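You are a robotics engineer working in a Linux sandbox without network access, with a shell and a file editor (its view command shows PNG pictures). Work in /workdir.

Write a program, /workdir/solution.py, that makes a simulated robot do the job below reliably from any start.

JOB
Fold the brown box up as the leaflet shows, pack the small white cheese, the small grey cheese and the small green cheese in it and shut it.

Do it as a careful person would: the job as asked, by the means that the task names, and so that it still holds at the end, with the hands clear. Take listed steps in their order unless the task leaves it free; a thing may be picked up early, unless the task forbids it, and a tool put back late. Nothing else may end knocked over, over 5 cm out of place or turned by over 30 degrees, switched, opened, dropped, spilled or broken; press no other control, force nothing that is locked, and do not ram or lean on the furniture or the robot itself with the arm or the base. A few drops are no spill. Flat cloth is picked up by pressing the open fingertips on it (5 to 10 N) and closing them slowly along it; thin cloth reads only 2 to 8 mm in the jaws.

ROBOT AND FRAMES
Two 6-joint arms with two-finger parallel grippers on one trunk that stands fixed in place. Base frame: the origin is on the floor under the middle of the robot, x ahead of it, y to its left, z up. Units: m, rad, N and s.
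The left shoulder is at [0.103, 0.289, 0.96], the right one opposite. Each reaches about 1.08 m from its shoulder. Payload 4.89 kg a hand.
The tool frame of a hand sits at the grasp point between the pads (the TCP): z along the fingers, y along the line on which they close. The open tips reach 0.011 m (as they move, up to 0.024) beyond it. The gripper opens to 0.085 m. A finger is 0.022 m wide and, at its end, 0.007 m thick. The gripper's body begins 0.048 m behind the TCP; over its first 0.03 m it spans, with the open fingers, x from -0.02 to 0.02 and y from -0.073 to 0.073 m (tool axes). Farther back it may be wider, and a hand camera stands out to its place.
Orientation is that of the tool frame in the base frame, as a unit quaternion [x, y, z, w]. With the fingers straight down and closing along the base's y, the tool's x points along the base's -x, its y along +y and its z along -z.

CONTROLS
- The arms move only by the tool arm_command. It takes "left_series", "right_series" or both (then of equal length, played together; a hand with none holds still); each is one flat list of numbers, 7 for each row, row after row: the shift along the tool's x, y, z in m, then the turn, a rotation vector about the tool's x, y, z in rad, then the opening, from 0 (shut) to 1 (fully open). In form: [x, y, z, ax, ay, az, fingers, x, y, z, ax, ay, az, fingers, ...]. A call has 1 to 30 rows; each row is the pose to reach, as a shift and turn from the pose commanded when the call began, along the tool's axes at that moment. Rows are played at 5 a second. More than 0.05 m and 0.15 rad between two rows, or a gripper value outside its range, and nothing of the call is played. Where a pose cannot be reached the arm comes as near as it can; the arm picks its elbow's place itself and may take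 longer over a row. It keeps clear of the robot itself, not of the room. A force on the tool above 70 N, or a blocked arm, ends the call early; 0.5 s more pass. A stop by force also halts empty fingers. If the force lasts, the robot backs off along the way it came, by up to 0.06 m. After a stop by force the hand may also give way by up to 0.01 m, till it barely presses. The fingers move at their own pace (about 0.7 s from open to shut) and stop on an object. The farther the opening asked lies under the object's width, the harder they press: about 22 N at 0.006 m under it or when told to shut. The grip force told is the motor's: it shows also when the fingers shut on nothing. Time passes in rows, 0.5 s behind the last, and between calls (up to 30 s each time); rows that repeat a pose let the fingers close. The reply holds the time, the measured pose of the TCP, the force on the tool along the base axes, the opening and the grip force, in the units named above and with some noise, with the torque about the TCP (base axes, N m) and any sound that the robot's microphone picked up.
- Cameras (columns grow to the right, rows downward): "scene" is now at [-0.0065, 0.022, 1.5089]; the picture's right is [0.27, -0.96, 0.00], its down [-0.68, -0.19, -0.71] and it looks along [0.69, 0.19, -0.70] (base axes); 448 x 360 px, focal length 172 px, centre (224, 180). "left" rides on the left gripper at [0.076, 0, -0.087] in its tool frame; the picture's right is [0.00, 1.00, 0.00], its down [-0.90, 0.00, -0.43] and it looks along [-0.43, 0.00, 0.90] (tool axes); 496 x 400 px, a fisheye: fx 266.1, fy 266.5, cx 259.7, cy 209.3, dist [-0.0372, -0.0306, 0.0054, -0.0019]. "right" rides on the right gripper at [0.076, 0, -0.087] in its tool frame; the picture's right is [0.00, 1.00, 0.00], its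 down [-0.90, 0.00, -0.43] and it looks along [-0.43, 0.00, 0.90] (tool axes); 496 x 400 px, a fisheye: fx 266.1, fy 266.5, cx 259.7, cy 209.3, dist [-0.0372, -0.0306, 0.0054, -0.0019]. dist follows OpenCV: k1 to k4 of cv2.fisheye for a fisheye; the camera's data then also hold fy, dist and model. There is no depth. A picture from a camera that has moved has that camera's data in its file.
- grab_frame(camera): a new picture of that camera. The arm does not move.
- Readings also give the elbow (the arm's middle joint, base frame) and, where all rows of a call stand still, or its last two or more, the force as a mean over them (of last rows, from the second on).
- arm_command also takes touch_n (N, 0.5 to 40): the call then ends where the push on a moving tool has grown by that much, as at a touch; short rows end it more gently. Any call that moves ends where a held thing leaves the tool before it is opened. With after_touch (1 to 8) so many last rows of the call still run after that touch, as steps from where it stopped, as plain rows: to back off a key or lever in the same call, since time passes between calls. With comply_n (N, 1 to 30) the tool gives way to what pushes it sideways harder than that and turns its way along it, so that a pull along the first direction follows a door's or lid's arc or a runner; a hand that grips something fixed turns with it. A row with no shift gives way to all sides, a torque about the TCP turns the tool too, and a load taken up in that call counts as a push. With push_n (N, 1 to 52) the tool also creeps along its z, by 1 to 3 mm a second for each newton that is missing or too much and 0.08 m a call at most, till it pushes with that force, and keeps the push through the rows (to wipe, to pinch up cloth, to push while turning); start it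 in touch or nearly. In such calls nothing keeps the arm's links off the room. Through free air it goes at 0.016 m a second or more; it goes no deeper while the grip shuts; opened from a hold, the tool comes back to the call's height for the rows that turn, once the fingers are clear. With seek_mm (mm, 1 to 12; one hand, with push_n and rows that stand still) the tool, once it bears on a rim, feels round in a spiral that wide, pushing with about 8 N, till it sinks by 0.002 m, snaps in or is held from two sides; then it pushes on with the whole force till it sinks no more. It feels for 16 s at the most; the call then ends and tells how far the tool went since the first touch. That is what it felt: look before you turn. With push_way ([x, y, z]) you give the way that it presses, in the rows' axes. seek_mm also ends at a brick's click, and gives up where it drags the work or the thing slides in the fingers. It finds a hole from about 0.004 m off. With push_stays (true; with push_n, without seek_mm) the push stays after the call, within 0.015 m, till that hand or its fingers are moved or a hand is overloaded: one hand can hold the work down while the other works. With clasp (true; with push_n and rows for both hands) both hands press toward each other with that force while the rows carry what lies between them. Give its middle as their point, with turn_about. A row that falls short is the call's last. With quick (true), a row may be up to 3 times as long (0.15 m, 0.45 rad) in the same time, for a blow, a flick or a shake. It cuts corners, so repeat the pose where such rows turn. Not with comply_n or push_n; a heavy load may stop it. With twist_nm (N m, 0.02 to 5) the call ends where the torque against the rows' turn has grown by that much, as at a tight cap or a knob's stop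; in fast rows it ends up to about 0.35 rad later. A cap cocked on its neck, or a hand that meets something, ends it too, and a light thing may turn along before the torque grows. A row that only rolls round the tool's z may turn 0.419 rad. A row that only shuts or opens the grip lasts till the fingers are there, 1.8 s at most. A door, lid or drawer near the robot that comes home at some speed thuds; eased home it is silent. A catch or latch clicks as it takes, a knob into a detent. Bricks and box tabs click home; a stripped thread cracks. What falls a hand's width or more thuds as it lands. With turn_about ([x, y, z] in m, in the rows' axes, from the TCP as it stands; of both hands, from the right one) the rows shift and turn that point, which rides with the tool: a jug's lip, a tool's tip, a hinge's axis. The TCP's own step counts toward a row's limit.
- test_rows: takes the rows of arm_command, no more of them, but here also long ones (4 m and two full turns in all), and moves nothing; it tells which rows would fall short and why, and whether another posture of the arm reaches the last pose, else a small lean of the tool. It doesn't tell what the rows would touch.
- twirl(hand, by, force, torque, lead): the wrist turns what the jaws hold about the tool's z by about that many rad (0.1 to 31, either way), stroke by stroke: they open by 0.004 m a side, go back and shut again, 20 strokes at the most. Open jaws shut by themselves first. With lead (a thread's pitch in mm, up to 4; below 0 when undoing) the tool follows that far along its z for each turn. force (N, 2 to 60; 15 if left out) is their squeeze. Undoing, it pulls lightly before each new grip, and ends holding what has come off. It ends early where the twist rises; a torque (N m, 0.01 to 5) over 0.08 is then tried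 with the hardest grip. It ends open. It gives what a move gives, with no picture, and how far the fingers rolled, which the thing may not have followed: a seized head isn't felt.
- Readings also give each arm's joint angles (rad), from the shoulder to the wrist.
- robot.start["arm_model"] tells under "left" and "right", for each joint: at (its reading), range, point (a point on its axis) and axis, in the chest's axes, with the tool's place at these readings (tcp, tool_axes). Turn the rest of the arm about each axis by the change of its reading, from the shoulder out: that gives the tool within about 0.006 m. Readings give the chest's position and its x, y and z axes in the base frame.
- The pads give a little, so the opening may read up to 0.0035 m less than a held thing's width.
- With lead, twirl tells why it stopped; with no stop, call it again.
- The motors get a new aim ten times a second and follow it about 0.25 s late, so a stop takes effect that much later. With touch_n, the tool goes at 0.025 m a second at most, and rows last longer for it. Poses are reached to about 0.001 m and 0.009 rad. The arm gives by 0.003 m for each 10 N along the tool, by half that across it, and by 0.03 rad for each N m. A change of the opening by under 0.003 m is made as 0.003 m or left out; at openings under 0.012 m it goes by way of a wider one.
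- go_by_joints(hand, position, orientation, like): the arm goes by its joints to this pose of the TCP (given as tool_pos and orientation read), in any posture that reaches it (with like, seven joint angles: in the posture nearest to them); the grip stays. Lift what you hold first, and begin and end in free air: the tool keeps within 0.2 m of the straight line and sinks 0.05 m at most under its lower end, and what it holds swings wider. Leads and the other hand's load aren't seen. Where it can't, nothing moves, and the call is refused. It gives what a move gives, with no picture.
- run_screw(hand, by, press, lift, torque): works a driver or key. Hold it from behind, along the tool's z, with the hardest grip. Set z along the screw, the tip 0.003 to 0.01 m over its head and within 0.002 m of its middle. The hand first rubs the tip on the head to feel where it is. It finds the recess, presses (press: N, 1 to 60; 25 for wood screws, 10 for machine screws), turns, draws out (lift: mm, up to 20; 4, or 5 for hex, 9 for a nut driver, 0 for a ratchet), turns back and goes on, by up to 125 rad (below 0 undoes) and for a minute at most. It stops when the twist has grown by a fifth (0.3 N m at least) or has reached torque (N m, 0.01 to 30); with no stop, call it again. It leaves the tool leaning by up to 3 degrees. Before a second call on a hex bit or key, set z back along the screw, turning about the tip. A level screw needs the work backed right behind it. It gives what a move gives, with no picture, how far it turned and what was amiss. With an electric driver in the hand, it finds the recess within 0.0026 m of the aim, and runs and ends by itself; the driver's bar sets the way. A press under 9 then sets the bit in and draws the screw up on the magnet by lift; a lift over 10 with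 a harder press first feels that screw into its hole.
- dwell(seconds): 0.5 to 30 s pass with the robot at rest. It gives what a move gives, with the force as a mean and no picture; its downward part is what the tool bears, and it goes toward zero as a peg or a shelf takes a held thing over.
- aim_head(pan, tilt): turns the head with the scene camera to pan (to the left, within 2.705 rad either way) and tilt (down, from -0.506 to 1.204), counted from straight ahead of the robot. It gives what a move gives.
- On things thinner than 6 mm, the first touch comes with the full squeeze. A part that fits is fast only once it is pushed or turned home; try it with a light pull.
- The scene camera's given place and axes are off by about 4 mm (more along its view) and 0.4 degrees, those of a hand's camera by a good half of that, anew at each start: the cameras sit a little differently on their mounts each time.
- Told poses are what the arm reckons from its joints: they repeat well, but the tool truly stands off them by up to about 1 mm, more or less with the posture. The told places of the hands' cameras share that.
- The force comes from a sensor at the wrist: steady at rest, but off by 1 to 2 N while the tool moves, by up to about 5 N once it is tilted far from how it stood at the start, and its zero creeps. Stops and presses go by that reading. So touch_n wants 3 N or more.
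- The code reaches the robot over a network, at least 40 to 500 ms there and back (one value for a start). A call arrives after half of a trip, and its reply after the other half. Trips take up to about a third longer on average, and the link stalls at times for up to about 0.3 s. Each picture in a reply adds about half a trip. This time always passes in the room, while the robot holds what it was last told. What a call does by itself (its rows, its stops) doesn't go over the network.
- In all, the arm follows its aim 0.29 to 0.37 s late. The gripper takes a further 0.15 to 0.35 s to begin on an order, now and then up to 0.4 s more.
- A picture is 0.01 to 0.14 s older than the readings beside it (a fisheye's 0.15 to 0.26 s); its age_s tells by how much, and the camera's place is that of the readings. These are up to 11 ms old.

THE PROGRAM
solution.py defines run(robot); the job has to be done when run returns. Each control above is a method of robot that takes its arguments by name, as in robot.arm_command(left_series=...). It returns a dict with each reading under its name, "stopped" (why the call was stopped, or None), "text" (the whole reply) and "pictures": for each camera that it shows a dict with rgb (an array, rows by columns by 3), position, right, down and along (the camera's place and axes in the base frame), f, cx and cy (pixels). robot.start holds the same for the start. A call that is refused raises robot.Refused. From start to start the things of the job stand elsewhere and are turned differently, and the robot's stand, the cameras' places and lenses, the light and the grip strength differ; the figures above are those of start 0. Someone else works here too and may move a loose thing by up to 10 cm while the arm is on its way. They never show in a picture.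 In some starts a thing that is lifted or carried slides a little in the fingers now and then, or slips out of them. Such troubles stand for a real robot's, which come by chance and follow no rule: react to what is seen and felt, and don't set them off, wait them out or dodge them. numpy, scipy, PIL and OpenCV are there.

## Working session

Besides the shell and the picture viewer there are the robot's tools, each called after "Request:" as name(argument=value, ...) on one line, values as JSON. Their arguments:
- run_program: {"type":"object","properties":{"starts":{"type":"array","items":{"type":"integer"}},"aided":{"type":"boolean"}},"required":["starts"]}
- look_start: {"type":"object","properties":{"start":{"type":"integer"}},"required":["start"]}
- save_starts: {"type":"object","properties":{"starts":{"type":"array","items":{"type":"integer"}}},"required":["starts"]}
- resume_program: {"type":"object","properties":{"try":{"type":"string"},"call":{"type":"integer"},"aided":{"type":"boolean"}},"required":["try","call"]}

Start 0 reads:
clock: 0.0
left_tool_pos: [0.5286, 0.4336, 1.0062]
left_orientation: [-0.001, 1.0, 0.0, 0.0]
left_ft_force: [0.0, 0.0, 0.0]
left_moment: [0.0, 0.0, 0.0]
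left_finger_gap: 0.0853
left_finger_force: 0.0
left_joint angles: [-0.319, -0.044, 0.0, 1.969, 1.925, 1.571, -0.318]
left_elbow: [0.0451, 0.4081, 1.3848]
right_tool_pos: [0.5538, -0.0875, 0.9864]
right_orientation: [0.0, 1.0, 0.0, 0.0]
right_ft_force: [0.0, 0.0, 0.0]
right_moment: [0.0, 0.0, 0.0]
right_finger_gap: 0.0853
right_finger_force: 0.1
right_joint angles: [0.365, 0.272, 0.0, 1.665, 1.937, 1.571, 0.365]
right_elbow: [0.1639, -0.373, 1.3692]
chest position: [-0.0001, -0.0, 0.96]
chest axes: [[1.0, 0.0, 0.0], [0.0, 1.0, 0.0], [0.0, 0.0, 1.0]]
head pan, tilt: [0.271, 0.777]
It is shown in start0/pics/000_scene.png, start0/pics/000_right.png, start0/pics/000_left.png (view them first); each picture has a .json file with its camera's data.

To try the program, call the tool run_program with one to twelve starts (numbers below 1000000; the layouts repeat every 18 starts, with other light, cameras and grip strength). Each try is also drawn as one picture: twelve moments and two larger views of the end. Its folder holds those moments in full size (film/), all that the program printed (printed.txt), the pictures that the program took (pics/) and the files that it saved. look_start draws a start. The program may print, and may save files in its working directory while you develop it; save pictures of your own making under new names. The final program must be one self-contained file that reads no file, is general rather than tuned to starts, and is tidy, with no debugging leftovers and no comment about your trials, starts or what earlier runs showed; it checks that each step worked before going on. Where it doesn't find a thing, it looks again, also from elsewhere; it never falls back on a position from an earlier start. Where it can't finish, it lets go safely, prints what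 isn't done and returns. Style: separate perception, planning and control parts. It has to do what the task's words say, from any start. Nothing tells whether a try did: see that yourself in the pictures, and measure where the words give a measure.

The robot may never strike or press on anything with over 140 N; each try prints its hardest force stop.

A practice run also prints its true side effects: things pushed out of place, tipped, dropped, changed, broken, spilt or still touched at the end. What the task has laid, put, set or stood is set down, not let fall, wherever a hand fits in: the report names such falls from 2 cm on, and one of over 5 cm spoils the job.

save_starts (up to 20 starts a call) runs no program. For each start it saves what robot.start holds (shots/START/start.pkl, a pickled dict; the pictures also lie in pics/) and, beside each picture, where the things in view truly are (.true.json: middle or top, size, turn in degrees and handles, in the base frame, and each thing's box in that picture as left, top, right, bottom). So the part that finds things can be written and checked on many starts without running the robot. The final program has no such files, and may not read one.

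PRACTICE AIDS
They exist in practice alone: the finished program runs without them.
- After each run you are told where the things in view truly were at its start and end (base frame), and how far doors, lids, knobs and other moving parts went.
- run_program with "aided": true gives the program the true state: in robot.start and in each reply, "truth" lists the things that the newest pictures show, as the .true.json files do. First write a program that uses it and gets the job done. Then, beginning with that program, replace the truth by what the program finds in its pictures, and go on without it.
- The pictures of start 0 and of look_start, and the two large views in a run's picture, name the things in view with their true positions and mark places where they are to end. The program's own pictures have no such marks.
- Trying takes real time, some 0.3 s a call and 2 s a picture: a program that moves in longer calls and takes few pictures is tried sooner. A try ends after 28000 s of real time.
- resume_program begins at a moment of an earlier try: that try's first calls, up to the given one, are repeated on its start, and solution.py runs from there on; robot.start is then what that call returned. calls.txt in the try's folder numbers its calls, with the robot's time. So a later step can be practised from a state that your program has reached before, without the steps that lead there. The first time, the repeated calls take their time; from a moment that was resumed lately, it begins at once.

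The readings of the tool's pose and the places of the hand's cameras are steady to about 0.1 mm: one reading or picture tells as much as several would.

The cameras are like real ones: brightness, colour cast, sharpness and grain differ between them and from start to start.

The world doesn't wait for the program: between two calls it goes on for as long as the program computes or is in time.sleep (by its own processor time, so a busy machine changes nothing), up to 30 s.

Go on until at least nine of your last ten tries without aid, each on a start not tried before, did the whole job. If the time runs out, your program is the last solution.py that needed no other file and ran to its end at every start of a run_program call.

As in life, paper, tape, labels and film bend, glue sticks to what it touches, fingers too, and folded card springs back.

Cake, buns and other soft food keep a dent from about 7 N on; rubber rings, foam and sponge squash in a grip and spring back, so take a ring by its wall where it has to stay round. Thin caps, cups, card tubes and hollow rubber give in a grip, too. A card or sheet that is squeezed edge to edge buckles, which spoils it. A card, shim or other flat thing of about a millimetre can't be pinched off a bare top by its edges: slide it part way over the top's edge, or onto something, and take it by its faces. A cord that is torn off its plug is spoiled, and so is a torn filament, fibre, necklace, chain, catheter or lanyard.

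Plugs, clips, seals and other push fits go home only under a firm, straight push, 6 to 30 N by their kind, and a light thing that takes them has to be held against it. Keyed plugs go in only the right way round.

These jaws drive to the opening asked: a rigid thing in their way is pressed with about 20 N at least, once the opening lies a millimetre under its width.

```bash
cd /workdir; ls -laR . | head -50; cat start0/pics/*.json; nproc; free -g; python3 --version
```

```text
.:
total 16
drwxr-xr-x  4 agent agent 4096 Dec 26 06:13 .
drwxr-xr-x 22 root  root  4096 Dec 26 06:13 ..
drwxr-xr-x  2 agent agent 4096 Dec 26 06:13 pics
drwxr-xr-x  3 agent agent 4096 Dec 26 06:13 start0

./pics:
total 8
drwxr-xr-x 2 agent agent 4096 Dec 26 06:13 .
drwxr-xr-x 4 agent agent 4096 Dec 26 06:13 ..

./start0:
total 12
drwxr-xr-x 3 agent agent 4096 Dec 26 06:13 .
drwxr-xr-x 4 agent agent 4096 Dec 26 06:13 ..
drwxr-xr-x 2 agent agent 4096 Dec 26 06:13 pics

./start0/pics:
total 844
drwxr-xr-x 2 agent agent   4096 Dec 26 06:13 .
drwxr-xr-x 3 agent agent   4096 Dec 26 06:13 ..
-rw-r--r-- 1 agent agent    272 Jan  1  1970 000_left.json
-rw-r--r-- 1 agent agent 263699 Jan  1  1970 000_left.png
-rw-r--r-- 1 agent agent    269 Jan  1  1970 000_right.json
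-rw-r--r-- 1 agent agent 317540 Jan  1  1970 000_right.png
-rw-r--r-- 1 agent agent    196 Jan  1  1970 000_scene.json
-rw-r--r-- 1 agent agent 254104 Jan  1  1970 000_scene.png
{"position": [0.4529, 0.4329, 1.094], "right": [-0.0005, 1.0, 0.0003], "down": [0.9025, 0.0004, 0.4307], "along": [0.4307, 0.0005, -0.9025], "f": 266.1, "cx": 259.7, "cy": 209.3, "fy": 266.5, "dist": [-0.0372, -0.0306, 0.0054, -0.0019], "model": "fisheye", "age_s": 0.201}{"position": [0.4789, -0.0873, 1.0735], "right": [0.0011, 1.0, 0.0009], "down": [0.9028, -0.0015, 0.43], "along": [0.43, 0.0004, -0.9028], "f": 266.1, "cx": 259.7, "cy": 209.3, "fy": 266.5, "dist": [-0.0372, -0.0306, 0.0054, -0.0019], "model": "fisheye", "age_s": 0.22}{"position": [-0.0065, 0.022, 1.5089], "right": [0.2666, -0.9638, 0.0], "down": [-0.6759, -0.187, -0.7128], "along": [0.687, 0.1901, -0.7013], "f": 171.6, "cx": 224.0, "cy": 180.0, "age_s": 0.041}2
               total        used        free      shared  buff/cache   available
Mem:               3           0           3           0           0           3
Swap:              0           0           0
Python 3.13.15
```

View /workdir/start0/pics/000_scene.png

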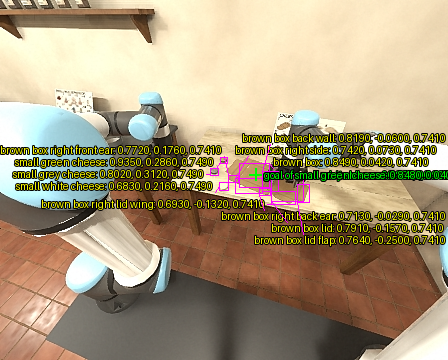

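View /workdir/start0/pics/000_right.png

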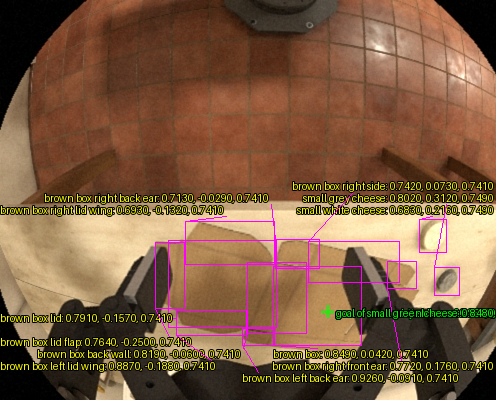

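View /workdir/start0/pics/000_left.png

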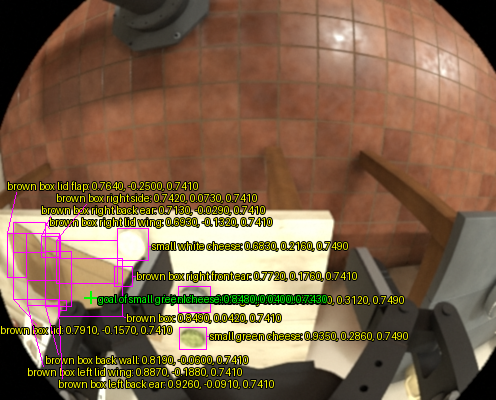

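Request:
save_starts(starts=[0,1,2,3,4,5,6,7,8,9,10,11,12,13,14,15,16,17])

```text
shots/0: start.pkl, pics/000_scene.true.json, pics/000_right.true.json, pics/000_left.true.json
shots/1: start.pkl, pics/000_scene.true.json, pics/000_right.true.json, pics/000_left.true.json
shots/2: start.pkl, pics/000_scene.true.json, pics/000_right.true.json, pics/000_left.true.json
shots/3: start.pkl, pics/000_scene.true.json, pics/000_right.true.json, pics/000_left.true.json
shots/4: start.pkl, pics/000_scene.true.json, pics/000_right.true.json, pics/000_left.true.json
shots/5: start.pkl, pics/000_scene.true.json, pics/000_right.true.json, pics/000_left.true.json
shots/6: start.pkl, pics/000_scene.true.json, pics/000_right.true.json, pics/000_left.true.json
shots/7: start.pkl, pics/000_scene.true.json, pics/000_right.true.json, pics/000_left.true.json
shots/8: start.pkl, pics/000_scene.true.json, pics/000_right.true.json, pics/000_left.true.json
shots/9: start.pkl, pics/000_scene.true.json, pics/000_right.true.json, pics/000_left.true.json
shots/10: start.pkl, pics/000_scene.true.json, pics/000_right.true.json, pics/000_left.true.json
shots/11: start.pkl, pics/000_scene.true.json, pics/000_right.true.json, pics/000_left.true.json
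shots/12: start.pkl, pics/000_scene.true.json, pics/000_right.true.json, pics/000_left.true.json
shots/13: start.pkl, pics/000_scene.true.json, pics/000_right.true.json, pics/000_left.true.json
shots/14: start.pkl, pics/000_scene.true.json, pics/000_right.true.json, pics/000_left.true.json
shots/15: start.pkl, pics/000_scene.true.json, pics/000_right.true.json, pics/000_left.true.json
shots/16: start.pkl, pics/000_scene.true.json, pics/000_right.true.json, pics/000_left.true.json
shots/17: start.pkl, pics/000_scene.true.json, pics/000_right.true.json, pics/000_left.true.json
```

```bash
cd /workdir; ls -la shots/0 shots/0/pics; cat shots/0/pics/000_scene.true.json; echo; python3 -c "
import pickle
d=pickle.load(open('shots/0/start.pkl','rb'))
for k,v in d.items():
    if k=='pictures':
        for c,p in v.items(): print(c,{a:(b if a!='rgb' else b.shape) for a,b in p.items()})
    else: print(k,v)
"
```

```text
shots/0:
total 1652
drwxr-xr-x  3 agent agent    4096 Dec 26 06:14 .
drwxr-xr-x 20 agent agent    4096 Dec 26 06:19 ..
drwxr-xr-x  2 agent agent    4096 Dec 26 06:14 pics
-rw-r--r--  1 agent agent 1679187 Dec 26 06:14 start.pkl

shots/0/pics:
total 824
drwxr-xr-x 2 agent agent   4096 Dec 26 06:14 .
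drwxr-xr-x 3 agent agent   4096 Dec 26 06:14 ..
-rw-r--r-- 1 agent agent    272 Jan  1  1970 000_left.json
-rw-r--r-- 1 agent agent 240023 Jan  1  1970 000_left.png
-rw-r--r-- 1 agent agent   2957 Jan  1  1970 000_left.true.json
-rw-r--r-- 1 agent agent    269 Jan  1  1970 000_right.json
-rw-r--r-- 1 agent agent 319314 Jan  1  1970 000_right.png
-rw-r--r-- 1 agent agent   2945 Jan  1  1970 000_right.true.json
-rw-r--r-- 1 agent agent    196 Jan  1  1970 000_scene.json
-rw-r--r-- 1 agent agent 246926 Jan  1  1970 000_scene.png
-rw-r--r-- 1 agent agent   2916 Jan  1  1970 000_scene.true.json
{"time_s": 0.0, "things": [{"name": "brown box", "centre": [0.849, 0.042, 0.741], "size": [0.173, 0.163, 0.003], "yaw": 164.0, "tilt": 0, "foot_top_z": [0.74, 0.743], "box": [239, 163, 269, 187]}, {"name": "small white cheese", "centre": [0.683, 0.216, 0.749], "size": [0.054, 0.054, 0.018], "yaw": -79.0, "tilt": 0, "foot_top_z": [0.74, 0.758], "box": [219, 182, 228, 190]}, {"name": "brown box inside", "top": [0.848, 0.04, 0.743], "size": [0.146, 0.126], "yaw": 164.0}, {"name": "small grey cheese", "centre": [0.802, 0.312, 0.749], "size": [0.054, 0.054, 0.018], "yaw": 140.0, "tilt": 0, "foot_top_z": [0.74, 0.758], "box": [210, 168, 218, 175]}, {"name": "small green cheese", "centre": [0.935, 0.286, 0.749], "size": [0.054, 0.054, 0.018], "yaw": -61.0, "tilt": 0, "foot_top_z": [0.74, 0.758], "box": [220, 157, 227, 163]}, {"name": "brown box right lid wing", "centre": [0.693, -0.132, 0.741], "handles": [[0.676, -0.139, 0.741]], "moves": "turns", "axis": [0.28, 0.96, 0.0], "pivot": [0.712, -0.134, 0.741], "now": 0.0, "shut_open": [90.0, 0.0], "box": [271, 191, 295, 204]}, {"name": "brown box right back ear", "centre": [0.713, -0.029, 0.741], "handles": [[0.711, -0.05, 0.741]], "moves": "turns",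 "axis": [-0.96, 0.28, 0.0], "pivot": [0.719, -0.002, 0.741], "now": 0.0, "shut_open": [90.0, 0.0], "box": [259, 188, 270, 195]}, {"name": "brown box right side", "centre": [0.742, 0.073, 0.741], "moves": "turns", "axis": [0.28, 0.96, 0.0], "pivot": [0.766, 0.066, 0.741], "now": 0.0, "shut_open": [90.0, 0.0], "box": [235, 178, 262, 193]}, {"name": "brown box lid", "centre": [0.791, -0.157, 0.741], "moves": "turns", "axis": [-0.96, 0.28, 0.0], "pivot": [0.812, -0.084, 0.741], "now": 0.0, "shut_open": [90.0, 0.0], "box": [271, 175, 303, 201]}, {"name": "brown box lid flap", "centre": [0.764, -0.25, 0.741], "handles": [[0.76, -0.262, 0.741]], "moves": "turns", "axis": [-0.96, 0.28, 0.0], "pivot": [0.77, -0.23, 0.741], "now": 0.0, "shut_open": [90.0, 0.0], "box": [297, 184, 309, 202]}, {"name": "brown box back wall", "centre": [0.819, -0.06, 0.741], "moves": "turns", "axis": [-0.96, 0.28, 0.0], "pivot": [0.826, -0.036, 0.741], "now": -0.0, "shut_open": [90.0, 0.0], "box": [262, 171, 278, 191]}, {"name": "brown box right front ear", "centre": [0.772, 0.176, 0.741], "handles": [[0.782, 0.197, 0.741]], "moves": "turns", "axis": [0.96, -0.28, 0.0], "pivot": [0.763, 0.148, 0.741], "now": -0.0, "shut_open": [90.0, 0.0], "box": [228, 175, 238, 182]}, {"name": "brown box left lid wing", "centre": [0.887, -0.188, 0.741], "handles": [[0.897, -0.203, 0.741]], "moves": "turns", "axis": [-0.28, -0.96, 0.0], "pivot": [0.87, -0.18, 0.741], "now": 0.0, "shut_open": [90.0, 0.0]}, {"name": "brown box left back ear", "centre": [0.926, -0.091, 0.741], "handles": [[0.91, -0.108, 0.741]], "moves": "turns", "axis": [-0.96, 0.28, 0.0], "pivot": [0.934, -0.064, 0.741], "now": 0.0, "shut_open": [90.0, 0.0]}]}
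stopped None
text clock: 0.0
left_tool_pos: [0.5286, 0.4336, 1.0062]
left_orientation: [-0.001, 1.0, 0.0, 0.0]
left_ft_force: [0.0, 0.0, 0.0]
left_moment: [0.0, 0.0, 0.0]
left_finger_gap: 0.0853
left_finger_force: 0.0
left_joint angles: [-0.319, -0.044, 0.0, 1.969, 1.925, 1.571, -0.318]
left_elbow: [0.0451, 0.4081, 1.3848]
right_tool_pos: [0.5538, -0.0875, 0.9864]
right_orientation: [0.0, 1.0, 0.0, 0.0]
right_ft_force: [0.0, 0.0, 0.0]
right_moment: [0.0, 0.0, 0.0]
right_finger_gap: 0.0853
right_finger_force: 0.1
right_joint angles: [0.365, 0.272, 0.0, 1.665, 1.937, 1.571, 0.365]
right_elbow: [0.1639, -0.373, 1.3692]
chest position: [-0.0001, -0.0, 0.96]
chest axes: [[1.0, 0.0, 0.0], [0.0, 1.0, 0.0], [0.0, 0.0, 1.0]]
head pan, tilt: [0.271, 0.777]
clock 0.0
left_tool_pos [0.5286, 0.4336, 1.0062]
left_orientation [-0.001, 1.0, 0.0, 0.0]
left_ft_force [0.0, 0.0, 0.0]
left_moment [0.0, 0.0, 0.0]
left_finger_gap 0.0853
left_finger_force 0.0
left_joint angles [-0.319, -0.044, 0.0, 1.969, 1.925, 1.571, -0.318]
left_elbow [0.0451, 0.4081, 1.3848]
right_tool_pos [0.5538, -0.0875, 0.9864]
right_orientation [0.0, 1.0, 0.0, 0.0]
right_ft_force [0.0, 0.0, 0.0]
right_moment [0.0, 0.0, 0.0]
right_finger_gap 0.0853
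right_finger_force 0.1
right_joint angles [0.365, 0.272, 0.0, 1.665, 1.937, 1.571, 0.365]
right_elbow [0.1639, -0.373, 1.3692]
chest position [-0.0001, -0.0, 0.96]
chest axes [[1.0, 0.0, 0.0], [0.0, 1.0, 0.0], [0.0, 0.0, 1.0]]
head pan, tilt [0.271, 0.777]
scene {'position': array([-0.0065,  0.022 ,  1.5089]), 'right': array([ 0.2666, -0.9638,  0.    ]), 'down': array([-0.6759, -0.187 , -0.7128]), 'along': array([ 0.687 ,  0.1901, -0.7013]), 'f': 171.6, 'cx': 224.0, 'cy': 180.0, 'age_s': 0.041, 'rgb': (360, 448, 3)}
right {'position': array([ 0.4789, -0.0873,  1.0735]), 'right': array([1.1e-03, 1.0e+00, 9.0e-04]), 'down': array([ 0.9028, -0.0015,  0.43  ]), 'along': array([ 4.300e-01,  4.000e-04, -9.028e-01]), 'f': 266.1, 'cx': 259.7, 'cy': 209.3, 'fy': 266.5, 'dist': array([-0.0372, -0.0306,  0.0054, -0.0019]), 'model': 'fisheye', 'age_s': 0.22, 'rgb': (400, 496, 3)}
left {'position': array([0.4529, 0.4329, 1.094 ]), 'right': array([-5.e-04,  1.e+00,  3.e-04]), 'down': array([9.025e-01, 4.000e-04, 4.307e-01]), 'along': array([ 4.307e-01,  5.000e-04, -9.025e-01]), 'f': 266.1, 'cx': 259.7, 'cy': 209.3, 'fy': 266.5, 'dist': array([-0.0372, -0.0306,  0.0054, -0.0019]), 'model': 'fisheye', 'age_s': 0.201, 'rgb': (400, 496, 3)}
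arm_model {'left': {'at': [-0.31905, -0.04381, 0.0, 1.96925, 1.92562, 1.57045, -0.31782], 'range': [[-2.96706, 2.96706], [-1.65806, 1.95477], [0.0, 0.0], [0.03491, 2.86234], [-1.15192, 4.76475], [-2.96706, 2.96706], [-3.05433, 3.05433]], 'point': [[0.06, 0.42, 0.0], [0.1033, 0.289, 0.0], [0.1033, 0.289, 0.0], [0.0445, 0.4075, 0.4246], [0.3936, 0.5228, 0.2884], [0.4334, 0.4022, 0.2884], [0.5284, 0.4335, 0.1885]], 'axis': [[0.0, 0.0, -1.0], [-0.3136, 0.9496, 0.0], [0.0, 0.0, 0.0], [-0.3136, 0.9496, 0.0], [0.3136, -0.9496, 0.0], [0.9496, 0.3136, 0.0001], [-0.0003, 0.0003, 1.0]], 'slides': [False, False, False, False, False, False, False], 'tcp': [0.5284, 0.4335, 0.0464], 'tool_axes': [[-1.0, -0.0011, -0.0003], [-0.0011, 1.0, -0.0003], [0.0003, -0.0003, -1.0]]}, 'right': {'at': [0.3653, 0.27227, 0.0, 1.66574, 1.93766, 1.57045, 0.36565], 'range': [[-2.96706, 2.96706], [-1.65806, 1.95477], [0.0, 0.0], [0.03491, 2.86234], [-1.15192, 4.76475], [-2.96706, 2.96706], [-3.05433, 3.05433]], 'point': [[0.06, -0.42, 0.0], [0.0107, -0.2911, 0.0], [0.0107, -0.2911, 0.0], [0.1643, -0.3726, 0.4093], [0.506, -0.242, 0.2686], [0.4606, -0.1233, 0.2686], [0.554, -0.0876, 0.1686]], 'axis': [[0.0, 0.0, 1.0], [-0.3572, 0.934, 0.0], [0.0, 0.0, 0.0], [-0.3572, 0.934, 0.0], [0.3572, -0.934, 0.0], [-0.934, -0.3572, 0.0004], [-0.0005, 0.0001, -1.0]], 'slides': [False, False, False, False, False, False, False], 'tcp': [0.5539, -0.0876, 0.0265], 'tool_axes': [[-1.0, 0.0003, 0.0005], [0.0003, 1.0, 0.0001], [-0.0005, 0.0001, -1.0]]}}
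```

```bash
cd /workdir; mkdir -p tools view; cat > tools/list_truth.py <<'E'
import json,glob,pickle
for s in range(18):
    th={}
    for f in glob.glob(f'shots/{s}/pics/*.true.json'):
        for t in json.load(open(f))['things']: th[t['name']]=t
    d=pickle.load(open(f'shots/{s}/start.pkl','rb'))
    print(s,d['left_tool_pos'],d['right_tool_pos'],d['chest position'],d['head pan, tilt'])
    for n,t in th.items():
        if 'moves' not in t: print('    ',n,t.get('centre',t.get('top')),t['size'],t['yaw'])
    if s==0:
        for n,t in th.items():
            if 'moves' in t: print(t)
E
python3 tools/list_truth.py
python3 -c "
from PIL import Image
ims=[Image.open(f'shots/0/pics/000_{c}.png') for c in ('scene','right','left')]
ims[0].resize((448*3,360*3),Image.LANCZOS).save('view/a.png')
ims[1].resize((496*3,400*3),Image.LANCZOS).save('view/b.png')
"
```

```text
0 [0.5286, 0.4336, 1.0062] [0.5538, -0.0875, 0.9864] [-0.0001, -0.0, 0.96] [0.271, 0.777]
     brown box [0.849, 0.042, 0.741] [0.173, 0.163, 0.003] 164.0
     small white cheese [0.683, 0.216, 0.749] [0.054, 0.054, 0.018] -79.0
     brown box inside [0.848, 0.04, 0.743] [0.146, 0.126] 164.0
     small grey cheese [0.802, 0.312, 0.749] [0.054, 0.054, 0.018] 140.0
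     small green cheese [0.935, 0.286, 0.749] [0.054, 0.054, 0.018] -61.0
{'name': 'brown box right lid wing', 'centre': [0.693, -0.132, 0.741], 'handles': [[0.676, -0.139, 0.741]], 'moves': 'turns', 'axis': [0.28, 0.96, 0.0], 'pivot': [0.712, -0.134, 0.741], 'now': 0.0, 'shut_open': [90.0, 0.0], 'box': [13, 222, 45, 252]}
{'name': 'brown box right back ear', 'centre': [0.713, -0.029, 0.741], 'handles': [[0.711, -0.05, 0.741]], 'moves': 'turns', 'axis': [-0.96, 0.28, 0.0], 'pivot': [0.719, -0.002, 0.741], 'now': 0.0, 'shut_open': [90.0, 0.0], 'box': [41, 236, 60, 257]}
{'name': 'brown box right side', 'centre': [0.742, 0.073, 0.741], 'moves': 'turns', 'axis': [0.28, 0.96, 0.0], 'pivot': [0.766, 0.066, 0.741], 'now': 0.0, 'shut_open': [90.0, 0.0], 'box': [56, 240, 117, 283]}
{'name': 'brown box lid', 'centre': [0.791, -0.157, 0.741], 'moves': 'turns', 'axis': [-0.96, 0.28, 0.0], 'pivot': [0.812, -0.084, 0.741], 'now': 0.0, 'shut_open': [90.0, 0.0], 'box': [13, 233, 59, 299]}
{'name': 'brown box lid flap', 'centre': [0.764, -0.25, 0.741], 'handles': [[0.76, -0.262, 0.741]], 'moves': 'turns', 'axis': [-0.96, 0.28, 0.0], 'pivot': [0.77, -0.23, 0.741], 'now': 0.0, 'shut_open': [90.0, 0.0], 'box': [7, 233, 26, 277]}
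{'name': 'brown box back wall', 'centre': [0.819, -0.06, 0.741], 'moves': 'turns', 'axis': [-0.96, 0.28, 0.0], 'pivot': [0.826, -0.036, 0.741], 'now': -0.0, 'shut_open': [90.0, 0.0], 'box': [45, 251, 71, 306]}
{'name': 'brown box right front ear', 'centre': [0.772, 0.176, 0.741], 'handles': [[0.782, 0.197, 0.741]], 'moves': 'turns', 'axis': [0.96, -0.28, 0.0], 'pivot': [0.763, 0.148, 0.741], 'now': -0.0, 'shut_open': [90.0, 0.0], 'box': [114, 266, 132, 286]}
{'name': 'brown box left lid wing', 'centre': [0.887, -0.188, 0.741], 'handles': [[0.897, -0.203, 0.741]], 'moves': 'turns', 'axis': [-0.28, -0.96, 0.0], 'pivot': [0.87, -0.18, 0.741], 'now': 0.0, 'shut_open': [90.0, 0.0], 'box': [27, 280, 59, 305]}
{'name': 'brown box left back ear', 'centre': [0.926, -0.091, 0.741], 'handles': [[0.91, -0.108, 0.741]], 'moves': 'turns', 'axis': [-0.96, 0.28, 0.0], 'pivot': [0.934, -0.064, 0.741], 'now': 0.0, 'shut_open': [90.0, 0.0], 'box': [58, 300, 66, 310]}
1 [0.6334, 0.3294, 0.9879] [0.5775, -0.1354, 1.0334] [-0.0002, 0.0001, 0.96] [0.183, 0.756]
     brown box [0.817, -0.061, 0.741] [0.173, 0.163, 0.003] -175.0
     small white cheese [0.675, 0.325, 0.749] [0.054, 0.054, 0.018] 68.0
     brown box inside [0.818, -0.063, 0.743] [0.146, 0.126] -175.0
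     small grey cheese [0.921, 0.363, 0.749] [0.054, 0.054, 0.018] 90.0
     small green cheese [0.927, 0.251, 0.749] [0.054, 0.054, 0.018] 88.0
2 [0.6099, 0.2476, 1.0439] [0.6612, -0.3011, 1.0495] [0.0002, -0.0001, 0.9601] [0.028, 0.763]
     brown box [0.837, -0.155, 0.741] [0.173, 0.163, 0.003] -162.0
     small white cheese [0.724, 0.049, 0.749] [0.054, 0.054, 0.018] 84.0
     brown box inside [0.837, -0.157, 0.743] [0.146, 0.126] -162.0
     small grey cheese [0.865, 0.132, 0.749] [0.054, 0.054, 0.018] -65.0
     small green cheese [0.829, 0.232, 0.749] [0.054, 0.054, 0.018] -26.0
3 [0.6545, 0.3948, 1.0032] [0.5509, -0.1046, 1.0084] [-0.0001, -0.0001, 0.9602] [0.164, 0.7]
     brown box [0.73, 0.013, 0.741] [0.173, 0.163, 0.003] -164.0
     small white cheese [0.652, 0.215, 0.749] [0.054, 0.054, 0.018] 48.0
     brown box inside [0.73, 0.011, 0.743] [0.146, 0.126] -164.0
     small grey cheese [0.952, 0.074, 0.749] [0.054, 0.054, 0.018] 24.0
     small green cheese [0.915, 0.205, 0.749] [0.054, 0.054, 0.018] -173.0
4 [0.5067, 0.2396, 1.0738] [0.614, -0.1207, 1.0126] [-0.0001, -0.0001, 0.9601] [0.141, 0.792]
     brown box [0.752, -0.058, 0.741] [0.173, 0.163, 0.003] -158.0
     small white cheese [0.761, 0.202, 0.749] [0.054, 0.054, 0.018] -169.0
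     brown box inside [0.753, -0.06, 0.743] [0.146, 0.126] -158.0
     small grey cheese [0.884, 0.177, 0.749] [0.054, 0.054, 0.018] 57.0
     small green cheese [0.76, 0.314, 0.749] [0.054, 0.054, 0.018] -148.0
5 [0.611, 0.2961, 1.0156] [0.662, -0.2998, 0.9906] [0.0001, 0.0, 0.9601] [0.223, 0.534]
     brown box [0.78, -0.139, 0.741] [0.173, 0.163, 0.003] -172.0
     small white cheese [1.054, 0.163, 0.749] [0.054, 0.054, 0.018] 167.0
     brown box inside [0.781, -0.14, 0.743] [0.146, 0.126] -172.0
     small grey cheese [0.736, 0.109, 0.749] [0.054, 0.054, 0.018] -17.0
     small green cheese [0.943, 0.004, 0.749] [0.054, 0.054, 0.018] 6.0
6 [0.552, 0.3087, 1.0429] [0.5638, -0.2096, 1.015] [-0.0001, -0.0001, 0.9601] [0.131, 0.742]
     brown box [0.756, -0.168, 0.741] [0.173, 0.163, 0.003] -177.0
     small white cheese [0.747, 0.215, 0.749] [0.054, 0.054, 0.018] -67.0
     brown box inside [0.757, -0.169, 0.743] [0.146, 0.126] -177.0
     small grey cheese [0.832, 0.158, 0.749] [0.054, 0.054, 0.018] 162.0
     small green cheese [1.048, 0.081, 0.749] [0.054, 0.054, 0.018] 65.0
7 [0.7152, 0.3341, 0.9787] [0.5843, -0.1557, 1.0263] [0.0002, -0.0001, 0.96] [0.211, 0.689]
     brown box [0.837, -0.118, 0.741] [0.173, 0.163, 0.003] 162.0
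     small white cheese [0.701, 0.189, 0.749] [0.054, 0.054, 0.018] 138.0
     brown box inside [0.836, -0.12, 0.743] [0.146, 0.126] 162.0
     small grey cheese [0.86, 0.137, 0.749] [0.054, 0.054, 0.018] 77.0
     small green cheese [0.828, 0.267, 0.749] [0.054, 0.054, 0.018] -87.0
8 [0.6453, 0.1836, 0.9808] [0.6397, -0.2561, 1.0306] [-0.0, -0.0001, 0.96] [-0.017, 0.73]
     brown box [0.849, -0.238, 0.741] [0.173, 0.163, 0.003] 13.0
     small white cheese [0.877, 0.202, 0.749] [0.054, 0.054, 0.018] -86.0
     brown box inside [0.849, -0.236, 0.743] [0.146, 0.126] 13.0
     small grey cheese [0.998, 0.025, 0.749] [0.054, 0.054, 0.018] 175.0
     small green cheese [0.991, 0.115, 0.749] [0.054, 0.054, 0.018] -33.0
9 [0.6552, 0.3778, 1.0722] [0.5212, -0.2065, 1.0107] [0.0001, 0.0001, 0.9599] [0.211, 0.82]
     brown box [0.774, -0.073, 0.741] [0.173, 0.163, 0.003] 166.0
     small white cheese [0.976, 0.031, 0.749] [0.054, 0.054, 0.018] -178.0
     brown box inside [0.773, -0.074, 0.743] [0.146, 0.126] 166.0
     small grey cheese [0.963, 0.202, 0.749] [0.054, 0.054, 0.018] 137.0
     small green cheese [0.746, 0.209, 0.749] [0.054, 0.054, 0.018] 149.0
10 [0.5048, 0.3397, 0.9811] [0.528, -0.1889, 1.0388] [-0.0001, 0.0002, 0.9599] [-0.002, 0.686]
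     brown box [0.737, -0.012, 0.741] [0.173, 0.163, 0.003] -151.0
     small white cheese [0.908, 0.174, 0.749] [0.054, 0.054, 0.018] 20.0
     brown box inside [0.738, -0.013, 0.743] [0.146, 0.126] -151.0
     small grey cheese [0.743, 0.311, 0.749] [0.054, 0.054, 0.018] -140.0
     small green cheese [0.8, 0.211, 0.749] [0.054, 0.054, 0.018] -61.0
11 [0.5348, 0.1686, 1.0317] [0.5635, -0.2078, 1.0619] [0.0001, 0.0001, 0.9599] [-0.014, 0.742]
     brown box [0.754, -0.111, 0.741] [0.173, 0.163, 0.003] 156.0
     small white cheese [0.822, 0.148, 0.749] [0.054, 0.054, 0.018] -12.0
     brown box inside [0.754, -0.112, 0.743] [0.146, 0.126] 156.0
     small grey cheese [0.969, -0.112, 0.749] [0.054, 0.054, 0.018] 138.0
     small green cheese [1.026, -0.016, 0.749] [0.054, 0.054, 0.018] -131.0
12 [0.6536, 0.1846, 1.0368] [0.6288, -0.3912, 1.043] [-0.0, -0.0, 0.96] [-0.03, 0.785]
     brown box [0.759, -0.224, 0.741] [0.173, 0.163, 0.003] -153.0
     small white cheese [0.862, 0.153, 0.749] [0.054, 0.054, 0.018] -6.0
     brown box inside [0.76, -0.225, 0.743] [0.146, 0.126] -153.0
     small grey cheese [0.715, 0.098, 0.749] [0.054, 0.054, 0.018] 90.0
     small green cheese [0.944, 0.041, 0.749] [0.054, 0.054, 0.018] -74.0
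13 [0.599, 0.1338, 1.0429] [0.6774, -0.33, 0.9776] [0.0002, 0.0, 0.96] [-0.106, 0.777]
     brown box [0.748, -0.277, 0.741] [0.173, 0.163, 0.003] 180.0
     small white cheese [0.677, -0.023, 0.749] [0.054, 0.054, 0.018] -141.0
     brown box inside [0.748, -0.278, 0.743] [0.146, 0.126] 180.0
     small grey cheese [0.886, -0.037, 0.749] [0.054, 0.054, 0.018] 20.0
     small green cheese [0.887, 0.104, 0.749] [0.054, 0.054, 0.018] 121.0
14 [0.6312, 0.3754, 1.0224] [0.7103, -0.2389, 0.9966] [-0.0002, -0.0, 0.9598] [0.021, 0.808]
     brown box [0.775, -0.041, 0.741] [0.173, 0.163, 0.003] -177.0
     small white cheese [0.955, 0.268, 0.749] [0.054, 0.054, 0.018] -139.0
     brown box inside [0.775, -0.043, 0.743] [0.146, 0.126] -177.0
     small grey cheese [0.643, 0.237, 0.749] [0.054, 0.054, 0.018] -159.0
     small green cheese [0.941, 0.164, 0.749] [0.054, 0.054, 0.018] 173.0
15 [0.5421, 0.2857, 1.0802] [0.5311, -0.1807, 1.0036] [-0.0001, -0.0, 0.9599] [0.106, 0.667]
     brown box [0.804, -0.12, 0.741] [0.173, 0.163, 0.003] -177.0
     small white cheese [0.674, 0.124, 0.749] [0.054, 0.054, 0.018] 28.0
     brown box inside [0.804, -0.122, 0.743] [0.146, 0.126] -177.0
     small grey cheese [0.87, 0.156, 0.749] [0.054, 0.054, 0.018] -146.0
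     small green cheese [0.993, 0.048, 0.749] [0.054, 0.054, 0.018] 13.0
16 [0.5356, 0.1652, 0.9944] [0.6689, -0.3407, 1.0401] [-0.0, 0.0001, 0.96] [-0.003, 0.733]
     brown box [0.827, -0.189, 0.741] [0.173, 0.163, 0.003] -175.0
     small white cheese [0.76, 0.154, 0.749] [0.054, 0.054, 0.018] 67.0
     brown box inside [0.827, -0.191, 0.743] [0.146, 0.126] -175.0
     small grey cheese [0.872, 0.131, 0.749] [0.054, 0.054, 0.018] -105.0
     small green cheese [0.991, 0.129, 0.749] [0.054, 0.054, 0.018] -90.0
17 [0.6565, 0.2104, 1.0156] [0.6715, -0.3845, 1.0478] [-0.0001, 0.0001, 0.9599] [-0.227, 0.714]
     brown box [0.743, -0.251, 0.741] [0.173, 0.163, 0.003] -158.0
     small white cheese [0.713, 0.155, 0.749] [0.054, 0.054, 0.018] -177.0
     brown box inside [0.743, -0.252, 0.743] [0.146, 0.126] -158.0
     small grey cheese [0.759, 0.043, 0.749] [0.054, 0.054, 0.018] 146.0
     small green cheese [0.614, 0.053, 0.749] [0.054, 0.054, 0.018] 106.0
```

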